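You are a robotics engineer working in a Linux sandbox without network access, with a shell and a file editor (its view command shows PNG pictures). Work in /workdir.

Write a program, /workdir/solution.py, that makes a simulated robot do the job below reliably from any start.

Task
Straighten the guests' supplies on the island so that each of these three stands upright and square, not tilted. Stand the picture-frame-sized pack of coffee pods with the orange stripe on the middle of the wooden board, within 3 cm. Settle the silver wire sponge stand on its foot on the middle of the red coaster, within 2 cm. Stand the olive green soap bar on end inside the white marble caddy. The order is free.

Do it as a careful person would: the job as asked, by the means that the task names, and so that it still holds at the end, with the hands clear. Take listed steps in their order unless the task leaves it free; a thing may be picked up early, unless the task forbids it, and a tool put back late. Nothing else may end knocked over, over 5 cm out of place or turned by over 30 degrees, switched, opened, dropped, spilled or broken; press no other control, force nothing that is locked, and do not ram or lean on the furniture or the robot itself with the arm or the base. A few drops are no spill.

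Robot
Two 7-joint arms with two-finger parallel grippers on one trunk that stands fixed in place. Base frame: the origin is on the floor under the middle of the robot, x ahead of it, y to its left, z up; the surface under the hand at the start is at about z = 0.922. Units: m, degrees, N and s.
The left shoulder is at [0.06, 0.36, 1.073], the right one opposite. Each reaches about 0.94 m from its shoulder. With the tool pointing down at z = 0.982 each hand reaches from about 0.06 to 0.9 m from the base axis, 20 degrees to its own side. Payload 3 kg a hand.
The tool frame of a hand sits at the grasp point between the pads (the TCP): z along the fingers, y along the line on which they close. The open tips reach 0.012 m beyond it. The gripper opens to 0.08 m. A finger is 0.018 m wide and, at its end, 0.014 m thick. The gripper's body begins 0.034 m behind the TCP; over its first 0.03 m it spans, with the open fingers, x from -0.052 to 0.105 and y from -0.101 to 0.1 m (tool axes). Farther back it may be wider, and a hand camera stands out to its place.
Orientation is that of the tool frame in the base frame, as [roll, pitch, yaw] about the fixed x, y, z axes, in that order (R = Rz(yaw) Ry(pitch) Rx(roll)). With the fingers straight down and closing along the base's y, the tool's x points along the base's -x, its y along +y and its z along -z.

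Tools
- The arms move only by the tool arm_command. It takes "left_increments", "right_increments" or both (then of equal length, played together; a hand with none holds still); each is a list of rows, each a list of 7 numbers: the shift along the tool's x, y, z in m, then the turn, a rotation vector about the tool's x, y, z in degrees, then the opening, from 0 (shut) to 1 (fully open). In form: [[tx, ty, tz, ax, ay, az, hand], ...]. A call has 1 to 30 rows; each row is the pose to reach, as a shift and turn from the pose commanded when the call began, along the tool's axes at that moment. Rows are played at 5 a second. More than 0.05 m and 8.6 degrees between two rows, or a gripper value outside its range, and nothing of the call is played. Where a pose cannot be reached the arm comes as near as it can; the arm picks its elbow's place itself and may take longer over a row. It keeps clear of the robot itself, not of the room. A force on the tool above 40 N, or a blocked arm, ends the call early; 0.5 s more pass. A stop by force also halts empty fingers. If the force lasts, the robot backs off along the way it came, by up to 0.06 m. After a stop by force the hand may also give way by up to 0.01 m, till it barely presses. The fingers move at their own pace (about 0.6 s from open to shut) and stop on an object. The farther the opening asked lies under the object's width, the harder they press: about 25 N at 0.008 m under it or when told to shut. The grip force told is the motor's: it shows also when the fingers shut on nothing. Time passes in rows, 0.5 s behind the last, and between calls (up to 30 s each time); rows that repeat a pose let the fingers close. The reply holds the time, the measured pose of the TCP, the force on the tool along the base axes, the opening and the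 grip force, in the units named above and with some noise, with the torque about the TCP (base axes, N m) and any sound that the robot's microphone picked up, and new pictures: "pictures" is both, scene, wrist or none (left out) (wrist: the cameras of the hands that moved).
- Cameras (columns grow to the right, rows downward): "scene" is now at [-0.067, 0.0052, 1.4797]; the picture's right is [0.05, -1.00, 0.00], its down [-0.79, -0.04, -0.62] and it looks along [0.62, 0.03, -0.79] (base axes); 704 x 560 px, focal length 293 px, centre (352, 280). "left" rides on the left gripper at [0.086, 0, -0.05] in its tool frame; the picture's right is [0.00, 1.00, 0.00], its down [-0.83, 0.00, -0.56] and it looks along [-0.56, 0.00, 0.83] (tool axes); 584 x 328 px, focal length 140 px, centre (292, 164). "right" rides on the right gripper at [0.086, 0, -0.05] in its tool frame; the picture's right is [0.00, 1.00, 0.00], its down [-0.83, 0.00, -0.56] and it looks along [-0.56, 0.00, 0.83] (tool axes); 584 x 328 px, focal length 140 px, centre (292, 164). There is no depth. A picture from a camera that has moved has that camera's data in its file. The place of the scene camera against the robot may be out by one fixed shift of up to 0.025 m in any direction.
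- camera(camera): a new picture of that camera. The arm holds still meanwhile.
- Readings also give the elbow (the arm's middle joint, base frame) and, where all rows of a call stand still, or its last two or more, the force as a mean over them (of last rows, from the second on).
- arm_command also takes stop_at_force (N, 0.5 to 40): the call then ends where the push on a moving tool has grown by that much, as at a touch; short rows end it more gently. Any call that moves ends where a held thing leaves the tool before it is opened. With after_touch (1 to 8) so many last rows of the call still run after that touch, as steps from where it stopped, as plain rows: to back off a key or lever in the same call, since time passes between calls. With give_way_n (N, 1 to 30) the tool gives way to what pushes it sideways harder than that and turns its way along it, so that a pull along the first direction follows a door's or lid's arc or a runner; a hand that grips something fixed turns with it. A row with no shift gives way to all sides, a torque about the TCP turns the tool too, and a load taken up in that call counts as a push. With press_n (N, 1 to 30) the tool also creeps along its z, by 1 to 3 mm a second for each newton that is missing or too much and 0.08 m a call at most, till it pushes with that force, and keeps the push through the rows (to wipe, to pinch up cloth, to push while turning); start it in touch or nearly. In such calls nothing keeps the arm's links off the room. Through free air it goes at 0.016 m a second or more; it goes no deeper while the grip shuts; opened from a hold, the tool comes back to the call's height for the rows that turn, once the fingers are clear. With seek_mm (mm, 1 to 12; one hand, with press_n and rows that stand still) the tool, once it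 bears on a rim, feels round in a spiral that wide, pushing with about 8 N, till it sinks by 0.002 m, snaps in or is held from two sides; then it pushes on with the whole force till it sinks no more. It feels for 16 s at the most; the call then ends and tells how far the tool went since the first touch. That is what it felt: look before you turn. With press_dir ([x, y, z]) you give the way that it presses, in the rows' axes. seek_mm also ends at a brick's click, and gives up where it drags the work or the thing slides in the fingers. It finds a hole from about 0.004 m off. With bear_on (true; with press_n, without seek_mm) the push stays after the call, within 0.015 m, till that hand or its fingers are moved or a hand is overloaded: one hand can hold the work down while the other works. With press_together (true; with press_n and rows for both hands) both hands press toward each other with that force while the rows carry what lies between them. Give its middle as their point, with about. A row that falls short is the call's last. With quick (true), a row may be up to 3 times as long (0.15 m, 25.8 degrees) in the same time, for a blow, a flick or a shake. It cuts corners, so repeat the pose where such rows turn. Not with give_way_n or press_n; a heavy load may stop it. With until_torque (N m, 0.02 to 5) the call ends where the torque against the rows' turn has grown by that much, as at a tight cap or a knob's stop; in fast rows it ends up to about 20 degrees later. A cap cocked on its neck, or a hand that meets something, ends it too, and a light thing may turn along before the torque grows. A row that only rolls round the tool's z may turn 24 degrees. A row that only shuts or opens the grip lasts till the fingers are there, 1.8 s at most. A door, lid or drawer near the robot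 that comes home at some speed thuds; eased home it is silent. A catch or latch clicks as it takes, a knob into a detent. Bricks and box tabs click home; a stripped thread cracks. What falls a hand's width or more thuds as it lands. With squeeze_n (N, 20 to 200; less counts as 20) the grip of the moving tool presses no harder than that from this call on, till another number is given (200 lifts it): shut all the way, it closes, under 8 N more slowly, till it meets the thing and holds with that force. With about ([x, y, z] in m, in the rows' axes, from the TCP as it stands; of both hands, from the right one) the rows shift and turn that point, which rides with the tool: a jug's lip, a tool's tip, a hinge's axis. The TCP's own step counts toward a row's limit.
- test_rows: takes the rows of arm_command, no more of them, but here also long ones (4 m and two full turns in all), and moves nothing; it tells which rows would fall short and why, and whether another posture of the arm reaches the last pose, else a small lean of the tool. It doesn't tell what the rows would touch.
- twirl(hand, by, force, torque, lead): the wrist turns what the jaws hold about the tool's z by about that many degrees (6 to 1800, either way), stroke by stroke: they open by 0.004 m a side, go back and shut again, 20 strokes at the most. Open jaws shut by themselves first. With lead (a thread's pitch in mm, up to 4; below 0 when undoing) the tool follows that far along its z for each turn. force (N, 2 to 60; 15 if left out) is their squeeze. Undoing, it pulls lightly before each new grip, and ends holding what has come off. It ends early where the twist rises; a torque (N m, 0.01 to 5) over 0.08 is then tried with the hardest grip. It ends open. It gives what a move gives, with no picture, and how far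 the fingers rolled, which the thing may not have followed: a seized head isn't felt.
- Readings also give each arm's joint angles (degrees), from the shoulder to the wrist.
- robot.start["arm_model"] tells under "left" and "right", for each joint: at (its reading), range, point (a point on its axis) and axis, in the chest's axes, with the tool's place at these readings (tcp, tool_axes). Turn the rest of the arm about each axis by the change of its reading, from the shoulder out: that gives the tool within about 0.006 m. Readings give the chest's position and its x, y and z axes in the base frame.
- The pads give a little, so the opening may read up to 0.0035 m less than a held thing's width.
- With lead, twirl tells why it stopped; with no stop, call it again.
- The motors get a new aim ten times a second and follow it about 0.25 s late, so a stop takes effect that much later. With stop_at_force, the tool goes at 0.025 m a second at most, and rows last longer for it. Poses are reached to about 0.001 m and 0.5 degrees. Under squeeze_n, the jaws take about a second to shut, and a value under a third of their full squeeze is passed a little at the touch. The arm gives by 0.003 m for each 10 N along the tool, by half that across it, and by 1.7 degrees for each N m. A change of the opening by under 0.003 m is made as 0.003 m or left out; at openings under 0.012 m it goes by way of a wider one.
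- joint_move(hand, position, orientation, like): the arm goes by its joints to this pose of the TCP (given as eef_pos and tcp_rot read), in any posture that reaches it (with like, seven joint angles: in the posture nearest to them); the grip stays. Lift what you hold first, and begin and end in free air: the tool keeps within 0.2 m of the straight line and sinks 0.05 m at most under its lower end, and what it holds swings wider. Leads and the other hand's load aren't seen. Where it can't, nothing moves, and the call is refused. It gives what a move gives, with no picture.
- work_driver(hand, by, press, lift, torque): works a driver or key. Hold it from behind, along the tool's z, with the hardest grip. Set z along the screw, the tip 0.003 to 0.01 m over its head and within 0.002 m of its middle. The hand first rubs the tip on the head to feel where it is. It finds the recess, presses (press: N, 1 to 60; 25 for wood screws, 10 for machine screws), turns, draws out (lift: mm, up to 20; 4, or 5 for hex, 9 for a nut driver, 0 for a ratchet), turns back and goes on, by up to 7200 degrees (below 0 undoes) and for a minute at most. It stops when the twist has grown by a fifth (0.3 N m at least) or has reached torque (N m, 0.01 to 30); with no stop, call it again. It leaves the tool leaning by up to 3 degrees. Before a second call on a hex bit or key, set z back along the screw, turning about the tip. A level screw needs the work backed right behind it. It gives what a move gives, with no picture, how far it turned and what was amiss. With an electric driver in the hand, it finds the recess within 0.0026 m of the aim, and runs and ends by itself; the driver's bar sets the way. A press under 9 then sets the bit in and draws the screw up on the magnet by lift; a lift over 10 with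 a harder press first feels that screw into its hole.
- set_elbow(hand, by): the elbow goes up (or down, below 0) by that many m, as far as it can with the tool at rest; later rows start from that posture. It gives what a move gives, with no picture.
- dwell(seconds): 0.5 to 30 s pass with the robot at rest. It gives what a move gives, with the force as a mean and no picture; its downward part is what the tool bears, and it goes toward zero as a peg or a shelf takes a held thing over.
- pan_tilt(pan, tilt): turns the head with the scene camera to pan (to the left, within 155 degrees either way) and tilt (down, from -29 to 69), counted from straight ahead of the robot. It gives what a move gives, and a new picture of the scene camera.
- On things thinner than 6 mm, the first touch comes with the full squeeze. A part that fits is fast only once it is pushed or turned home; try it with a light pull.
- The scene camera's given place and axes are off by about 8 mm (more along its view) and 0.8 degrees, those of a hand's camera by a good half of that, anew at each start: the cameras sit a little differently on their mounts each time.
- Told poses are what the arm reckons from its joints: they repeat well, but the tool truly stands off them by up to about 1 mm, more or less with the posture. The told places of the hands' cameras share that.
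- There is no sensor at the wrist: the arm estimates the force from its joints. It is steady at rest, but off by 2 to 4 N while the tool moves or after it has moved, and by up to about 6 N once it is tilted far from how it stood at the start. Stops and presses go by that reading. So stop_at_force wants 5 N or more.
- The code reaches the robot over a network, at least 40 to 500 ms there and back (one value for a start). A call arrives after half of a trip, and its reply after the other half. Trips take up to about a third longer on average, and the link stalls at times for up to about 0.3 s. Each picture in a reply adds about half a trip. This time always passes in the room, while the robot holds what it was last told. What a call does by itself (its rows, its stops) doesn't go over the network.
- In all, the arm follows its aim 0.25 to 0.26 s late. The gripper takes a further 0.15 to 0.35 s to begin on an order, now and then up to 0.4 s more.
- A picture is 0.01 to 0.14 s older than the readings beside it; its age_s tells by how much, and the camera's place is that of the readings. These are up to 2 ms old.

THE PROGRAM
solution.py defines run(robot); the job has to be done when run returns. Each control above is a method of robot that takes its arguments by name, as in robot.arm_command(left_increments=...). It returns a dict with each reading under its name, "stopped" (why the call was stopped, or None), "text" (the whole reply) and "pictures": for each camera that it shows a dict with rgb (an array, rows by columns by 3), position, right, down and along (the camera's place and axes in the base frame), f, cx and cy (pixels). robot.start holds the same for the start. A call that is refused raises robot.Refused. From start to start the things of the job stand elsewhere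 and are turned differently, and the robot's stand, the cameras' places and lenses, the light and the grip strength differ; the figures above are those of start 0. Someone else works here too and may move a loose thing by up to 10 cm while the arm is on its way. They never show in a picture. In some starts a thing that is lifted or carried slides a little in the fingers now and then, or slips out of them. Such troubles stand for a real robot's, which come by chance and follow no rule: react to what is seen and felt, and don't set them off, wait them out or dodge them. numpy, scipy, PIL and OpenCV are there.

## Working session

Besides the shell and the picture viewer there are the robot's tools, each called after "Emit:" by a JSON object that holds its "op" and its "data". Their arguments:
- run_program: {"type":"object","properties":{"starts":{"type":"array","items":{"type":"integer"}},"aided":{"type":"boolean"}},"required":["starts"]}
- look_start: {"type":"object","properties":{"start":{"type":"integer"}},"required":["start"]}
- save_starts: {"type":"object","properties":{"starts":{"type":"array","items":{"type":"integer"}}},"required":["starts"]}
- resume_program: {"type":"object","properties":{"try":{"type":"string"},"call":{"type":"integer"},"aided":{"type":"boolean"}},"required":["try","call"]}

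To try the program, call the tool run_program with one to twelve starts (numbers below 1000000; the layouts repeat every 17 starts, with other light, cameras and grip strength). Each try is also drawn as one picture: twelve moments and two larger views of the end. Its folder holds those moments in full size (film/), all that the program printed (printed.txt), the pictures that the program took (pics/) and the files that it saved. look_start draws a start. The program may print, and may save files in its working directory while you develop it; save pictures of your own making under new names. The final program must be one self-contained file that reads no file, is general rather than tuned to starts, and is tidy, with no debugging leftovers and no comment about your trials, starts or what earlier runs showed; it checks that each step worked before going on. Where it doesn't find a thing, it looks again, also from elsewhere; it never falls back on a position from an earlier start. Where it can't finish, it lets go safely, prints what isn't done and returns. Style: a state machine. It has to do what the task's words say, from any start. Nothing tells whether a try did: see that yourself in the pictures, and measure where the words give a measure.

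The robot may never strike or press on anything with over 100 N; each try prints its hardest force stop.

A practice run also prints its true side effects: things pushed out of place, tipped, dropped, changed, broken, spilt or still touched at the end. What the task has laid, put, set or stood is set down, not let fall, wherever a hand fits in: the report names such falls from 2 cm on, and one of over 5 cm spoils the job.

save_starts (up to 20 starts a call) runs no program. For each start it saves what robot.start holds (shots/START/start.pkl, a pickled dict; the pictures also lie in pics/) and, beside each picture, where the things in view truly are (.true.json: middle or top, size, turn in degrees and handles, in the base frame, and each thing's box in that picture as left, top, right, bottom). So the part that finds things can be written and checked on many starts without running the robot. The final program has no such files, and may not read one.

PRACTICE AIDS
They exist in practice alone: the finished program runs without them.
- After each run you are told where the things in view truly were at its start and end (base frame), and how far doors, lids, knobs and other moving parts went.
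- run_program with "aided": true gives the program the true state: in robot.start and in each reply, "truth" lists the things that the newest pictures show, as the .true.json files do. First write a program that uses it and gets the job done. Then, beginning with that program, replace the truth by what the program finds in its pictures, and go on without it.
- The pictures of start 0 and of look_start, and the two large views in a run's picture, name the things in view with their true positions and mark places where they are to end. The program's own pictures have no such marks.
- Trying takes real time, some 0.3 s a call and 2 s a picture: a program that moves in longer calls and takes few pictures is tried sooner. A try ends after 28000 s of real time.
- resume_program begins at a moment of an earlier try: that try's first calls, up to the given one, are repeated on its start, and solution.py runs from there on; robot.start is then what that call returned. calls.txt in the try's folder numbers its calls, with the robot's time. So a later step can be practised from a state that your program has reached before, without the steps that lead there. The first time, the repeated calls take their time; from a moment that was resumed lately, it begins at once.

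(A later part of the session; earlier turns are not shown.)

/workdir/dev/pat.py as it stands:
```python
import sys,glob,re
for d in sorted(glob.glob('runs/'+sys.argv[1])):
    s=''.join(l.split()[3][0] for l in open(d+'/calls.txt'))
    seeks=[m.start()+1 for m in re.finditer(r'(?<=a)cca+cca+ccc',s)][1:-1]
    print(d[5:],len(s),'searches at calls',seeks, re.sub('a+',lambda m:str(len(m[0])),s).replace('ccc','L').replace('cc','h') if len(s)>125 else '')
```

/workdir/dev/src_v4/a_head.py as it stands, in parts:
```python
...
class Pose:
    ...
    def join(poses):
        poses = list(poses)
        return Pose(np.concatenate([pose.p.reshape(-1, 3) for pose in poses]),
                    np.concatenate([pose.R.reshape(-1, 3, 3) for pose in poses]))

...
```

Emit:
{"op": "run_program", "data": {"starts": [4089,4090,4091,4092,4093,4094,4095,4096]}}

```text
start 4089: the program ran to its end; ended at 747 s after 446 calls; force stops 0; side effects: none; picture: runs/039_start4089/film.png
truly, at the start (base frame, m): pack of refillable pods middle [0.363, 0.335, 1.004], turned -90.0 degrees; serving board top [0.402, -0.137, 0.944], turned -88.0 degrees; wire sponge stand middle [0.369, 0.133, 1.014], turned 139.0 degrees; silicone coaster middle [0.236, 0.231, 0.924], turned 124.0 degrees; olive soap bar middle [0.493, 0.384, 0.968], turned 121.0 degrees; marble caddy well top [0.597, 0.141, 0.929], turned -90.0 degrees; sprung end of the grey-tipped tension rod middle [0.3, 0.517, 0.93], slid to -0.0 (shut 0.0, open 0.05); bottle stopper middle [0.58, 0.162, 0.975], turned -96.0 degrees; marble caddy middle [0.597, 0.141, 0.985], turned -90.0 degrees; bottle stopper middle [0.611, 0.193, 0.983], turned -96.0 degrees; wooden board middle [0.402, -0.137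, 0.933], turned -88.0 degrees; hand towel middle [0.525, 0.648, 0.933], its own corners [[0.437, 0.51, 0.925], [0.444, 0.507, 0.93], [0.451, 0.509, 0.936], [0.438, 0.525, 0.941]], 26% lying open; grey-tipped tension rod middle [0.3, 0.705, 0.93], turned -90.0 degrees
truly, at the end (base frame, m): pack of refillable pods middle [0.403, -0.136, 1.026], turned -88.0 degrees; serving board top [0.402, -0.137, 0.944], turned -88.0 degrees; wire sponge stand middle [0.249, 0.229, 1.019], turned -146.0 degrees; silicone coaster middle [0.236, 0.231, 0.924], turned 124.0 degrees; olive soap bar middle [0.597, 0.116, 0.975], turned -180.0 degrees; sprung end of the grey-tipped tension rod middle [0.3, 0.517, 0.93], slid to -0.0 (shut 0.0, open 0.05); wooden board middle [0.402, -0.137, 0.933], turned -88.0 degrees; white-tipped tension rod middle [0.353, -0.369, 0.885], turned 0.0 degrees; sprung end of the white-tipped tension rod middle [0.542, -0.369, 0.885], slid to -0.0 (shut 0.0, open 0.05); bottle stopper middle [0.611, 0.193, 0.983], turned -96.0 degrees; bottle stopper middle [0.58, 0.162, 0.975], turned -96.0 degrees; hand towel middle [0.525, 0.648, 0.933], its own corners [[0.437, 0.51, 0.925], [0.444, 0.507, 0.93], [0.451, 0.509, 0.936], [0.438, 0.525, 0.941]], 26% lying open; marble caddy middle [0.597, 0.141, 0.985], turned -90.0 degrees
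truly, parts that move: sprung end of the grey-tipped tension rod slides from 0 (shut) to 50 (open) mm: -0 at the start, -0 to -0 on the way, -0 at the end; sprung end of the white-tipped tension rod slides from 0 (shut) to 50 (open) mm: -0 at the start, -0 to -0 on the way, -0 at the end; left island drawer slides from 0 (shut) to 300 (open) mm: 0 at the start, 0 to 0 on the way, 0 at the end; right island drawer slides from 0 (shut) to 300 (open) mm: 0 at the start, 0 to 0 on the way, 0 at the end

start 4090: the program ran to its end; ended at 232 s after 125 calls; force stops 0; side effects: none; picture: runs/039_start4090/film.png
truly, at the start (base frame, m): pack of refillable pods middle [0.54, 0.077, 1.004], turned -90.0 degrees; serving board top [0.611, -0.271, 0.944], turned 154.0 degrees; wire sponge stand middle [0.259, -0.147, 1.014], turned 98.0 degrees; silicone coaster middle [0.436, 0.004, 0.924], turned -149.0 degrees; olive soap bar middle [0.444, 0.281, 0.968], turned 104.0 degrees; marble caddy well top [0.647, 0.041, 0.929], turned -90.0 degrees; wooden board middle [0.611, -0.271, 0.933], turned 154.0 degrees; bottle stopper middle [0.661, 0.093, 0.983], turned -96.0 degrees; bottle stopper middle [0.63, 0.062, 0.975], turned -96.0 degrees; marble caddy middle [0.647, 0.041, 0.985], turned -90.0 degrees; sprung end of the grey-tipped tension rod middle [0.35, 0.417, 0.93], slid to -0.0 (shut 0.0, open 0.05); hand towel middle [0.575, 0.548, 0.933], its own corners [[0.487, 0.41, 0.925], [0.494, 0.407, 0.93], [0.501, 0.409, 0.936], [0.488, 0.425, 0.941]], 26% lying open; hand towel middle [0.789, 0.349, 0.928], its own corners [[0.701, 0.067, 0.925], [0.704, 0.067, 0.931], [0.707, 0.624, 0.931], [0.705, 0.626, 0.925]], 53% lying open
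truly, at the end (base frame, m): pack of refillable pods middle [0.612, -0.271, 1.026], turned -117.0 degrees; serving board top [0.611, -0.271, 0.944], turned 154.0 degrees; wire sponge stand middle [0.434, -0.009, 1.019], turned 121.0 degrees; silicone coaster middle [0.436, 0.004, 0.924], turned -149.0 degrees; olive soap bar middle [0.648, 0.014, 0.975], turned -180.0 degrees; sprung end of the grey-tipped tension rod middle [0.35, 0.417, 0.93], slid to -0.0 (shut 0.0, open 0.05); wooden board middle [0.611, -0.271, 0.933], turned 154.0 degrees; hand towel middle [0.575, 0.548, 0.933], its own corners [[0.487, 0.41, 0.925], [0.494, 0.407, 0.93], [0.501, 0.409, 0.936], [0.488, 0.425, 0.941]], 26% lying open; grey-tipped tension rod middle [0.35, 0.605, 0.93], turned -90.0 degrees; white-tipped tension rod middle [0.403, -0.469, 0.885], turned 0.0 degrees; sprung end of the white-tipped tension rod middle [0.592, -0.469, 0.885], slid to -0.0 (shut 0.0, open 0.05)
truly, parts that move: sprung end of the grey-tipped tension rod slides from 0 (shut) to 50 (open) mm: -0 at the start, -0 to -0 on the way, -0 at the end; sprung end of the white-tipped tension rod slides from 0 (shut) to 50 (open) mm: -0 at the start, -0 to -0 on the way, -0 at the end; left island drawer slides from 0 (shut) to 300 (open) mm: 0 at the start, 0 to 0 on the way, 0 at the end; right island drawer slides from 0 (shut) to 300 (open) mm: 0 at the start, 0 to 0 on the way, 0 at the end

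start 4091: the program ran to its end; ended at 249 s after 125 calls; force stops 0; side effects: none; picture: runs/039_start4091/film.png
truly, at the start (base frame, m): pack of refillable pods middle [0.206, 0.1, 1.004], turned -90.0 degrees; serving board top [0.479, -0.18, 0.944], turned 11.0 degrees; wire sponge stand middle [0.223, -0.114, 1.014], turned 70.0 degrees; silicone coaster middle [0.286, 0.304, 0.924], turned 117.0 degrees; olive soap bar middle [0.347, 0.059, 0.968], turned -31.0 degrees; wooden board middle [0.479, -0.18, 0.933], turned 11.0 degrees; bottle stopper middle [0.611, 0.143, 0.983], turned -96.0 degrees; bottle stopper middle [0.58, 0.112, 0.975], turned -96.0 degrees; marble caddy middle [0.597, 0.091, 0.985], turned -90.0 degrees; hand towel middle [0.739, 0.399, 0.928], its own corners [[0.651, 0.117, 0.925], [0.654, 0.117, 0.931], [0.657, 0.674, 0.931], [0.655, 0.676, 0.925]], 53% lying open; sprung end of the white-tipped tension rod middle [0.542, -0.419, 0.885], slid to -0.0 (shut 0.0, open 0.05); hand towel middle [0.525, 0.598, 0.933], its own corners [[0.437, 0.46, 0.925], [0.444, 0.457, 0.93], [0.451, 0.459, 0.936], [0.438, 0.475, 0.941]], 26% lying open; sprung end of the grey-tipped tension rod middle [0.3, 0.467, 0.93], slid to -0.0 (shut 0.0, open 0.05); white-tipped tension rod middle [0.353, -0.419, 0.885], turned 0.0 degrees
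truly, at the end (base frame, m): pack of refillable pods middle [0.479, -0.178, 1.026], turned -79.0 degrees; serving board top [0.479, -0.18, 0.944], turned 11.0 degrees; wire sponge stand middle [0.297, 0.3, 1.019], turned -153.0 degrees; silicone coaster middle [0.286, 0.304, 0.924], turned 117.0 degrees; olive soap bar middle [0.596, 0.063, 0.975], turned 0.0 degrees; sprung end of the grey-tipped tension rod middle [0.3, 0.467, 0.93], slid to -0.0 (shut 0.0, open 0.05); wooden board middle [0.479, -0.18, 0.933], turned 11.0 degrees; white-tipped tension rod middle [0.353, -0.419, 0.885], turned 0.0 degrees; hand towel middle [0.525, 0.598, 0.933], its own corners [[0.437, 0.46, 0.925], [0.444, 0.457, 0.93], [0.451, 0.459, 0.936], [0.438, 0.475, 0.941]], 26% lying open; sprung end of the white-tipped tension rod middle [0.542, -0.419, 0.885], slid to -0.0 (shut 0.0, open 0.05); bottle stopper middle [0.611, 0.143, 0.983], turned -96.0 degrees; grey-tipped tension rod middle [0.3, 0.655, 0.93], turned -90.0 degrees
truly, parts that move: sprung end of the white-tipped tension rod slides from 0 (shut) to 50 (open) mm: -0 at the start, -0 to -0 on the way, -0 at the end; sprung end of the grey-tipped tension rod slides from 0 (shut) to 50 (open) mm: -0 at the start, -0 to -0 on the way, -0 at the end; right island drawer slides from 0 (shut) to 300 (open) mm: 0 at the start, 0 to 0 on the way, 0 at the end; left island drawer slides from 0 (shut) to 300 (open) mm: 0 at the start, 0 to 0 on the way, 0 at the end

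start 4092: the program ran to its end; ended at 219 s after 121 calls; force stops 0; side effects: none; picture: runs/039_start4092/film.png
truly, at the start (base frame, m): pack of refillable pods middle [0.599, 0.017, 1.004], turned -90.0 degrees; serving board top [0.696, -0.263, 0.944], turned 18.0 degrees; wire sponge stand middle [0.405, 0.003, 1.014], turned 36.0 degrees; silicone coaster middle [0.383, 0.23, 0.924], turned -55.0 degrees; olive soap bar middle [0.681, 0.172, 0.968], turned 75.0 degrees; marble caddy well top [0.747, 0.041, 0.929], turned -90.0 degrees; sprung end of the grey-tipped tension rod middle [0.45, 0.417, 0.93], slid to -0.0 (shut 0.0, open 0.05); wooden board middle [0.696, -0.263, 0.933], turned 18.0 degrees; bottle stopper middle [0.73, 0.062, 0.975], turned -96.0 degrees; marble caddy middle [0.747, 0.041, 0.985], turned -90.0 degrees; grey-tipped tension rod middle [0.45, 0.605, 0.93], turned -90.0 degrees; bottle stopper middle [0.761, 0.093, 0.983], turned -96.0 degrees; hand towel middle [0.675, 0.548, 0.933], its own corners [[0.587, 0.41, 0.925], [0.594, 0.407, 0.93], [0.601, 0.409, 0.936], [0.588, 0.425, 0.941]], 26% lying open
truly, at the end (base frame, m): pack of refillable pods middle [0.697, -0.262, 1.026], turned -72.0 degrees; serving board top [0.696, -0.263, 0.944], turned 18.0 degrees; wire sponge stand middle [0.369, 0.23, 1.019], turned 35.0 degrees; silicone coaster middle [0.383, 0.23, 0.924], turned -55.0 degrees; olive soap bar middle [0.747, 0.015, 0.975], turned 180.0 degrees; sprung end of the grey-tipped tension rod middle [0.45, 0.417, 0.93], slid to -0.0 (shut 0.0, open 0.05); grey-tipped tension rod middle [0.45, 0.605, 0.93], turned -90.0 degrees; white-tipped tension rod middle [0.503, -0.469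, 0.885], turned 0.0 degrees; wooden board middle [0.696, -0.263, 0.933], turned 18.0 degrees; hand towel middle [0.675, 0.548, 0.933], its own corners [[0.587, 0.41, 0.925], [0.594, 0.407, 0.93], [0.601, 0.409, 0.936], [0.588, 0.425, 0.941]], 26% lying open
truly, parts that move: sprung end of the grey-tipped tension rod slides from 0 (shut) to 50 (open) mm: -0 at the start, -0 to -0 on the way, -0 at the end; right island drawer slides from 0 (shut) to 300 (open) mm: 0 at the start, 0 to 0 on the way, 0 at the end; left island drawer slides from 0 (shut) to 300 (open) mm: 0 at the start, 0 to 0 on the way, 0 at the end; sprung end of the white-tipped tension rod slides from 0 (shut) to 50 (open) mm: -0 at the start, -0 to -0 on the way, -0 at the end

start 4093: the program ran to its end; ended at 281 s after 124 calls; force stops 0; side effects: none; picture: runs/039_start4093/film.png
truly, at the start (base frame, m): pack of refillable pods middle [0.537, 0.114, 1.004], turned -90.0 degrees; serving board top [0.634, -0.181, 0.944], turned 157.0 degrees; wire sponge stand middle [0.265, -0.252, 1.014], turned -11.0 degrees; silicone coaster middle [0.265, 0.09, 0.924], turned -86.0 degrees; olive soap bar middle [0.311, 0.305, 0.968], turned 150.0 degrees; marble caddy well top [0.647, 0.091, 0.929], turned -90.0 degrees; bottle stopper middle [0.661, 0.143, 0.983], turned -96.0 degrees; bottle stopper middle [0.63, 0.112, 0.975], turned -96.0 degrees; marble caddy middle [0.647, 0.091, 0.985], turned -90.0 degrees; wooden board middle [0.634, -0.181, 0.933], turned 157.0 degrees; sprung end of the grey-tipped tension rod middle [0.35, 0.467, 0.93], slid to -0.0 (shut 0.0, open 0.05); hand towel middle [0.789, 0.399, 0.928], its own corners [[0.701, 0.117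, 0.925], [0.704, 0.117, 0.931], [0.707, 0.674, 0.931], [0.705, 0.676, 0.925]], 53% lying open; hand towel middle [0.575, 0.598, 0.933], its own corners [[0.487, 0.46, 0.925], [0.494, 0.457, 0.93], [0.501, 0.459, 0.936], [0.488, 0.475, 0.941]], 26% lying open; sprung end of the white-tipped tension rod middle [0.592, -0.419, 0.885], slid to -0.0 (shut 0.0, open 0.05)
truly, at the end (base frame, m): pack of refillable pods middle [0.635, -0.18, 1.026], turned -113.0 degrees; serving board top [0.634, -0.181, 0.944], turned 157.0 degrees; wire sponge stand middle [0.256, 0.097, 1.019], turned 4.0 degrees; silicone coaster middle [0.265, 0.09, 0.924], turned -86.0 degrees; olive soap bar middle [0.646, 0.065, 0.975], turned 1.0 degrees; sprung end of the grey-tipped tension rod middle [0.35, 0.467, 0.93], slid to -0.0 (shut 0.0, open 0.05); white-tipped tension rod middle [0.403, -0.419, 0.885], turned 0.0 degrees; hand towel middle [0.575, 0.598, 0.933], its own corners [[0.487, 0.46, 0.925], [0.494, 0.457, 0.93], [0.501, 0.459, 0.936], [0.488, 0.475, 0.941]], 26% lying open; wooden board middle [0.634, -0.181, 0.933], turned 157.0 degrees; grey-tipped tension rod middle [0.35, 0.655, 0.93], turned -90.0 degrees; sprung end of the white-tipped tension rod middle [0.592, -0.419, 0.885], slid to -0.0 (shut 0.0, open 0.05)
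truly, parts that move: sprung end of the grey-tipped tension rod slides from 0 (shut) to 50 (open) mm: -0 at the start, -0 to -0 on the way, -0 at the end; sprung end of the white-tipped tension rod slides from 0 (shut) to 50 (open) mm: -0 at the start, -0 to -0 on the way, -0 at the end; left island drawer slides from 0 (shut) to 300 (open) mm: 0 at the start, 0 to 0 on the way, 0 at the end; right island drawer slides from 0 (shut) to 300 (open) mm: 0 at the start, 0 to 0 on the way, 0 at the end

start 4094: the program ran to its end; ended at 204 s after 113 calls; force stops 0; side effects: none; picture: runs/039_start4094/film.png
truly, at the start (base frame, m): pack of refillable pods middle [0.394, 0.16, 1.004], turned -90.0 degrees; serving board top [0.527, -0.131, 0.944], turned -13.0 degrees; wire sponge stand middle [0.271, 0.166, 1.014], turned 171.0 degrees; silicone coaster middle [0.429, 0.36, 0.924], turned 86.0 degrees; olive soap bar middle [0.536, 0.121, 0.968], turned -100.0 degrees; marble caddy well top [0.647, 0.141, 0.929], turned -90.0 degrees; wooden board middle [0.527, -0.131, 0.933], turned -13.0 degrees; bottle stopper middle [0.661, 0.193, 0.983], turned -96.0 degrees; bottle stopper middle [0.63, 0.162, 0.975], turned -96.0 degrees; sprung end of the grey-tipped tension rod middle [0.35, 0.517, 0.93], slid to -0.0 (shut 0.0, open 0.05); marble caddy middle [0.647, 0.141, 0.985], turned -90.0 degrees; hand towel middle [0.789, 0.449, 0.928], its own corners [[0.701, 0.167, 0.925], [0.704, 0.167, 0.931], [0.707, 0.724, 0.931], [0.705, 0.726, 0.925]], 53% lying open; hand towel middle [0.575, 0.648, 0.933], its own corners [[0.487, 0.51, 0.925], [0.494, 0.507, 0.93], [0.501, 0.509, 0.936], [0.488, 0.525, 0.941]], 26% lying open; sprung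 end of the white-tipped tension rod middle [0.592, -0.369, 0.885], slid to -0.0 (shut 0.0, open 0.05); white-tipped tension rod middle [0.403, -0.369, 0.885], turned 0.0 degrees; right island drawer middle [0.381, 0.029, 0.784], slid to 0.0 (shut 0.0, open 0.3)
truly, at the end (base frame, m): pack of refillable pods middle [0.525, -0.13, 1.026], turned -103.0 degrees; serving board top [0.527, -0.131, 0.944], turned -13.0 degrees; wire sponge stand middle [0.436, 0.352, 1.019], turned 177.0 degrees; silicone coaster middle [0.429, 0.36, 0.924], turned 86.0 degrees; olive soap bar middle [0.644, 0.117, 0.975], turned 180.0 degrees; sprung end of the grey-tipped tension rod middle [0.35, 0.517, 0.93], slid to -0.0 (shut 0.0, open 0.05); white-tipped tension rod middle [0.403, -0.369, 0.885], turned 0.0 degrees; wooden board middle [0.527, -0.131, 0.933], turned -13.0 degrees; sprung end of the white-tipped tension rod middle [0.592, -0.369, 0.885], slid to -0.0 (shut 0.0, open 0.05); bottle stopper middle [0.661, 0.193, 0.983], turned -96.0 degrees; bottle stopper middle [0.63, 0.162, 0.975], turned -96.0 degrees; hand towel middle [0.575, 0.648, 0.933], its own corners [[0.487, 0.51, 0.925], [0.494, 0.507, 0.93], [0.501, 0.509, 0.936], [0.488, 0.525, 0.941]], 26% lying open
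truly, parts that move: sprung end of the grey-tipped tension rod slides from 0 (shut) to 50 (open) mm: -0 at the start, -0 to -0 on the way, -0 at the end; sprung end of the white-tipped tension rod slides from 0 (shut) to 50 (open) mm: -0 at the start, -0 to -0 on the way, -0 at the end; right island drawer slides from 0 (shut) to 300 (open) mm: 0 at the start, 0 to 0 on the way, 0 at the end; left island drawer slides from 0 (shut) to 300 (open) mm: 0 at the start, 0 to 0 on the way, 0 at the end

start 4095: the program ran to its end; ended at 266 s after 154 calls; force stops 0; side effects: none; picture: runs/039_start4095/film.png
truly, at the start (base frame, m): pack of refillable pods middle [0.321, 0.294, 1.004], turned -90.0 degrees; serving board top [0.426, -0.109, 0.944], turned -90.0 degrees; wire sponge stand middle [0.236, -0.062, 1.014], turned -123.0 degrees; silicone coaster middle [0.385, 0.148, 0.924], turned -31.0 degrees; olive soap bar middle [0.582, 0.301, 0.968], turned 101.0 degrees; marble caddy well top [0.597, 0.141, 0.929], turned -90.0 degrees; wooden board middle [0.426, -0.109, 0.933], turned -90.0 degrees; bottle stopper middle [0.611, 0.193, 0.983], turned -96.0 degrees; marble caddy middle [0.597, 0.141, 0.985], turned -90.0 degrees; bottle stopper middle [0.58, 0.162, 0.975], turned -96.0 degrees; sprung end of the grey-tipped tension rod middle [0.3, 0.517, 0.93], slid to -0.0 (shut 0.0, open 0.05); hand towel middle [0.525, 0.648, 0.933], its own corners [[0.437, 0.51, 0.925], [0.444, 0.507, 0.93], [0.451, 0.509, 0.936], [0.438, 0.525, 0.941]], 26% lying open; hand towel middle [0.739, 0.449, 0.928], its own corners [[0.651, 0.167, 0.925], [0.654, 0.167, 0.931], [0.657, 0.724, 0.931], [0.655, 0.726, 0.925]], 53% lying open
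truly, at the end (base frame, m): pack of refillable pods middle [0.427, -0.11, 1.026], turned -90.0 degrees; serving board top [0.426, -0.109, 0.944], turned -90.0 degrees; wire sponge stand middle [0.396, 0.152, 1.019], turned -122.0 degrees; silicone coaster middle [0.385, 0.148, 0.924], turned -31.0 degrees; olive soap bar middle [0.596, 0.116, 0.975], turned -180.0 degrees; sprung end of the grey-tipped tension rod middle [0.3, 0.517, 0.93], slid to -0.0 (shut 0.0, open 0.05); white-tipped tension rod middle [0.353, -0.369, 0.885], turned 0.0 degrees; wooden board middle [0.426, -0.109, 0.933], turned -90.0 degrees; sprung end of the white-tipped tension rod middle [0.542, -0.369, 0.885], slid to -0.0 (shut 0.0, open 0.05); bottle stopper middle [0.611, 0.193, 0.983], turned -96.0 degrees; bottle stopper middle [0.58, 0.162, 0.975], turned -96.0 degrees; hand towel middle [0.525, 0.648, 0.933], its own corners [[0.437, 0.51, 0.925], [0.444, 0.507, 0.93], [0.451, 0.509, 0.936], [0.438, 0.525, 0.941]], 26% lying open; marble caddy middle [0.597, 0.141, 0.985], turned -90.0 degrees
truly, parts that move: sprung end of the grey-tipped tension rod slides from 0 (shut) to 50 (open) mm: -0 at the start, -0 to -0 on the way, -0 at the end; sprung end of the white-tipped tension rod slides from 0 (shut) to 50 (open) mm: -0 at the start, -0 to -0 on the way, -0 at the end; right island drawer slides from 0 (shut) to 300 (open) mm: 0 at the start, 0 to 0 on the way, 0 at the end; left island drawer slides from 0 (shut) to 300 (open) mm: 0 at the start, 0 to 0 on the way, 0 at the end

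start 4096: the program ran to its end; ended at 238 s after 118 calls; force stops 0; side effects: none; picture: runs/039_start4096/film.png
truly, at the start (base frame, m): pack of refillable pods middle [0.44, 0.073, 1.004], turned -90.0 degrees; serving board top [0.411, -0.236, 0.944], turned 28.0 degrees; wire sponge stand middle [0.355, 0.024, 1.014], turned 3.0 degrees; silicone coaster middle [0.244, 0.195, 0.924], turned 173.0 degrees; olive soap bar middle [0.61, 0.225, 0.968], turned -76.0 degrees; marble caddy well top [0.597, 0.041, 0.929], turned -90.0 degrees; wooden board middle [0.411, -0.236, 0.933], turned 28.0 degrees; marble caddy middle [0.597, 0.041, 0.985], turned -90.0 degrees; bottle stopper middle [0.58, 0.062, 0.975], turned -96.0 degrees; hand towel middle [0.739, 0.349, 0.928], its own corners [[0.651, 0.067, 0.925], [0.654, 0.067, 0.931], [0.657, 0.624, 0.931], [0.655, 0.626, 0.925]], 53% lying open; hand towel middle [0.525, 0.548, 0.933], its own corners [[0.437, 0.41, 0.925], [0.444, 0.407, 0.93], [0.451, 0.409, 0.936], [0.438, 0.425, 0.941]], 26% lying open; bottle stopper middle [0.611, 0.093, 0.983], turned -96.0 degrees; sprung end of the white-tipped tension rod middle [0.542, -0.469, 0.885], slid to -0.0 (shut 0.0, open 0.05); sprung end of the grey-tipped tension rod middle [0.3, 0.417, 0.93], slid to -0.0 (shut 0.0, open 0.05)
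truly, at the end (base frame, m): pack of refillable pods middle [0.41, -0.234, 1.026], turned -62.0 degrees; serving board top [0.411, -0.236, 0.944], turned 28.0 degrees; wire sponge stand middle [0.251, 0.204, 1.019], turned -97.0 degrees; silicone coaster middle [0.244, 0.195, 0.924], turned 173.0 degrees; olive soap bar middle [0.598, 0.013, 0.975], turned 0.0 degrees; wooden board middle [0.411, -0.236, 0.933], turned 28.0 degrees; sprung end of the grey-tipped tension rod middle [0.3, 0.417, 0.93], slid to -0.0 (shut 0.0, open 0.05); hand towel middle [0.525, 0.548, 0.933], its own corners [[0.437, 0.41, 0.925], [0.444, 0.407, 0.93], [0.451, 0.409, 0.936], [0.438, 0.425, 0.941]], 26% lying open; grey-tipped tension rod middle [0.3, 0.605, 0.93], turned -90.0 degrees; white-tipped tension rod middle [0.353, -0.469, 0.885], turned 0.0 degrees; sprung end of the white-tipped tension rod middle [0.542, -0.469, 0.885], slid to -0.0 (shut 0.0, open 0.05)
truly, parts that move: sprung end of the white-tipped tension rod slides from 0 (shut) to 50 (open) mm: -0 at the start, -0 to -0 on the way, -0 at the end; sprung end of the grey-tipped tension rod slides from 0 (shut) to 50 (open) mm: -0 at the start, -0 to -0 on the way, -0 at the end; left island drawer slides from 0 (shut) to 300 (open) mm: 0 at the start, 0 to 0 on the way, 0 at the end; right island drawer slides from 0 (shut) to 300 (open) mm: 0 at the start, 0 to 0 on the way, 0 at the end
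```

```bash
cd /workdir && python dev/pat.py '039_*'; for d in runs/039_*; do echo "== $d"; cat $d/printed.txt; done; cat dev/drops.py
```

```text
039_start4089 446 searches at calls [37, 55, 117, 153, 250, 267, 331] pL1h1h1L3L1L1L8h1h1L2j2L1h1h1L3j1L1L1L2L6L4L1L1L8h1h1L3L1L1L2L8h1h1L3j1L1L1L3L6L4L1L1L8h1j1h1L6h1j1h1L6h1h1L2j5h1h1L3j1L1L1L2L6L5L1L1L9h1h1L4L1L1L4L6L4j1L1L1L2L2L5L4L1L1L3L6L2h1h1L
039_start4090 125 searches at calls [] 
039_start4091 125 searches at calls [] 
039_start4092 121 searches at calls [] 
039_start4093 124 searches at calls [] 
039_start4094 113 searches at calls [] 
039_start4095 154 searches at calls [] pL1h1h1L3L1L1L3L6L4L1L1L8h1j1h3L3L1L1L3L2L5L2j2L1L1L3L6L2h1h1L
039_start4096 118 searches at calls [] 
== runs/039_start4089
== runs/039_start4090
== runs/039_start4091
== runs/039_start4092
== runs/039_start4093
== runs/039_start4094
== runs/039_start4095
== runs/039_start4096
import sys,glob,re,cv2,numpy as np
rows=[]
for d in sorted(glob.glob('runs/'+sys.argv[1])):
    s=''.join(l.split()[3][0] for l in open(d+'/calls.txt'))
    pics=[p for p in sorted(glob.glob(d+'/pics/*.png')) if '/000_' not in p]; calls=[i for i,c in enumerate(s) if c in 'pc']; at=dict(zip(calls,pics))
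    for m in list(re.finditer(r'(?<=a)cca+cca+ccc',s))[1:-1]:
        before=max(i for i in calls if i<m.start()); ims=[]
        if m.end()-1 not in at: print(d,'no picture',len(pics),len(calls)); continue
        for k in (before,m.end()-1):
            im=cv2.imread(at[k])[90:390,150:550].copy(); cv2.putText(im,f'{d[14:]} call {k+1}',(3,14),0,.5,(0,255,255),1); ims.append(im)
        rows.append(np.vstack(ims))
cv2.imwrite('dev/a.png',np.hstack(rows))
```

View /workdir/runs/039_start4089/film.png

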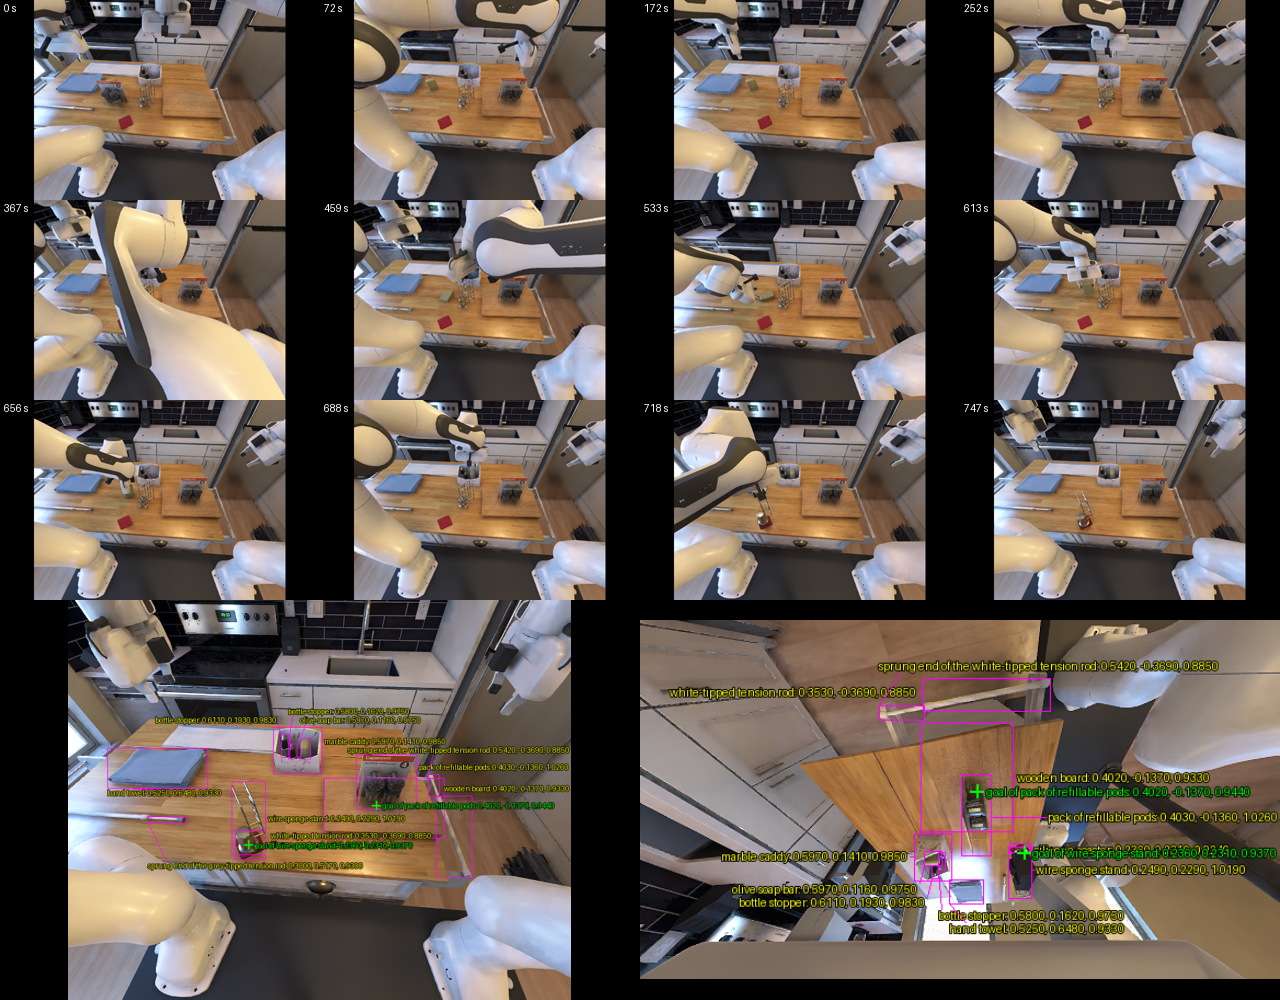

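```bash
cd /workdir && head -5 runs/039_start4089/calls.txt; cat dev/pat.py; python dev/drops.py '039_*'; python - <<'E'
import glob,re
for d in sorted(glob.glob('runs/03[89]_*')):
    s=''.join(l.split()[3][0] for l in open(d+'/calls.txt'))
    c=re.sub(r'a+',lambda m:str(len(m.group())),s)
    print(d[5:],len(s),c)
E
```

```text
1 1.1 s pan_tilt
2 1.1 s camera
3 1.2 s camera
4 1.3 s camera
5 3.9 s arm_command
import sys,glob,re
for d in sorted(glob.glob('runs/'+sys.argv[1])):
    s=''.join(l.split()[3][0] for l in open(d+'/calls.txt'))
    seeks=[m.start()+1 for m in re.finditer(r'(?<=a)cca+cca+ccc',s)][1:-1]
    print(d[5:],len(s),'searches at calls',seeks, re.sub('a+',lambda m:str(len(m[0])),s).replace('ccc','L').replace('cc','h') if len(s)>125 else '')
038_start4080 121 pccc1cc1cc1ccc3ccc1ccc1ccc3ccc6ccc4ccc1ccc1ccc2ccc2ccc5ccc5j1ccc1ccc1ccc3ccc6ccc3cc1cc1ccc
038_start4081 117 pccc1cc1cc1ccc3ccc1ccc1ccc3ccc6ccc4ccc1ccc1ccc2ccc2ccc5ccc5ccc1ccc1ccc2ccc6ccc2cc1cc1ccc
038_start4082 124 pccc1cc1cc1ccc3ccc1ccc1ccc3ccc6ccc3j2j1ccc1ccc1ccc3ccc2ccc5ccc4j1ccc1ccc1ccc3ccc6ccc2cc1cc1ccc
038_start4083 282 pccc2cc1cc1ccc3ccc1ccc1ccc8cc1cc1ccc3ccc1ccc1ccc8cc1cc1ccc2j2ccc1ccc1ccc8cc1j1cc1ccc3ccc1ccc1ccc8cc1cc1ccc2j2ccc1ccc1ccc2ccc6ccc4ccc1ccc1ccc3ccc2ccc5ccc4ccc1ccc1ccc7cc1cc1ccc2j2j1ccc1ccc1ccc2ccc6ccc3cc1cc1ccc
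038_start4084 125 pccc1cc1cc1ccc3ccc1ccc1ccc2ccc2ccc5ccc2j3j1ccc1ccc1ccc3ccc6ccc3j2j1ccc1ccc1ccc3ccc6ccc2cc1cc1ccc
038_start4085 144 pccc1cc1cc1ccc3ccc1ccc1ccc3ccc6ccc3j2j1ccc1ccc1ccc3ccc2ccc5ccc4j1ccc1ccc2cc1cc1ccc3ccc1ccc1ccc2ccc6ccc2cc1cc1ccc
038_start4086 119 pccc2cc1cc1ccc3ccc1ccc1ccc3ccc6ccc4ccc1ccc1ccc3ccc2ccc5ccc4ccc1ccc1ccc2ccc6ccc3cc1cc1ccc
038_start4087 121 pccc1cc1cc1ccc3ccc1ccc1ccc3ccc6ccc3j2ccc1ccc1ccc3ccc2ccc5ccc2j2ccc1ccc1ccc3ccc6ccc2cc1cc1ccc
038_start4088 122 pccc1cc1cc1ccc3ccc1ccc1ccc3ccc6ccc3j2j1ccc1ccc1ccc4ccc2ccc5ccc4ccc1ccc1ccc2ccc6ccc2cc1cc1ccc
039_start4089 446 pccc1cc1cc1ccc3ccc1ccc1ccc8cc1cc1ccc2j2ccc1cc1cc1ccc3j1ccc1ccc1ccc2ccc6ccc4ccc1ccc1ccc8cc1cc1ccc3ccc1ccc1ccc2ccc8cc1cc1ccc3j1ccc1ccc1ccc3ccc6ccc4ccc1ccc1ccc8cc1j1cc1ccc6cc1j1cc1ccc6cc1cc1ccc2j5cc1cc1ccc3j1ccc1ccc1ccc2ccc6ccc5ccc1ccc1ccc9cc1cc1ccc4ccc1ccc1ccc4ccc6ccc4j1ccc1ccc1ccc2ccc2ccc5ccc4ccc1ccc1ccc3ccc6ccc2cc1cc1ccc
039_start4090 125 pccc1cc1cc1ccc3ccc1ccc1ccc3ccc6ccc3j2j1ccc1ccc1ccc3ccc2ccc5ccc2j3j1ccc1ccc1ccc2ccc6ccc2cc1cc1ccc
039_start4091 125 pccc2cc1cc1ccc3ccc1ccc1ccc2ccc2ccc5ccc4j1ccc1ccc1ccc3ccc6ccc3j2j1ccc1ccc1ccc4ccc6ccc2cc1cc1ccc
039_start4092 121 pccc2cc1cc1ccc3ccc1ccc1ccc3ccc7ccc4ccc1ccc1ccc4ccc2ccc5ccc4ccc1ccc1ccc3ccc6ccc2cc1cc1ccc
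039_start4093 124 pccc1cc1cc1ccc3ccc1ccc1ccc3ccc6ccc3j2j1ccc1ccc1ccc3ccc2ccc6ccc4ccc1ccc1ccc3ccc6ccc3cc1cc1ccc
039_start4094 113 pccc3cc1cc1ccc3ccc1ccc1ccc2ccc5ccc4ccc1ccc1ccc3ccc6ccc4ccc1ccc1ccc2ccc6ccc2cc1cc1ccc
039_start4095 154 pccc1cc1cc1ccc3ccc1ccc1ccc3ccc6ccc4ccc1ccc1ccc8cc1j1cc3ccc3ccc1ccc1ccc3ccc2ccc5ccc2j2ccc1ccc1ccc3ccc6ccc2cc1cc1ccc
039_start4096 118 pccc1cc1cc1ccc3ccc1ccc1ccc2ccc3ccc5ccc4ccc1ccc1ccc3ccc6ccc4ccc1ccc1ccc3ccc6ccc2cc1cc1ccc
```

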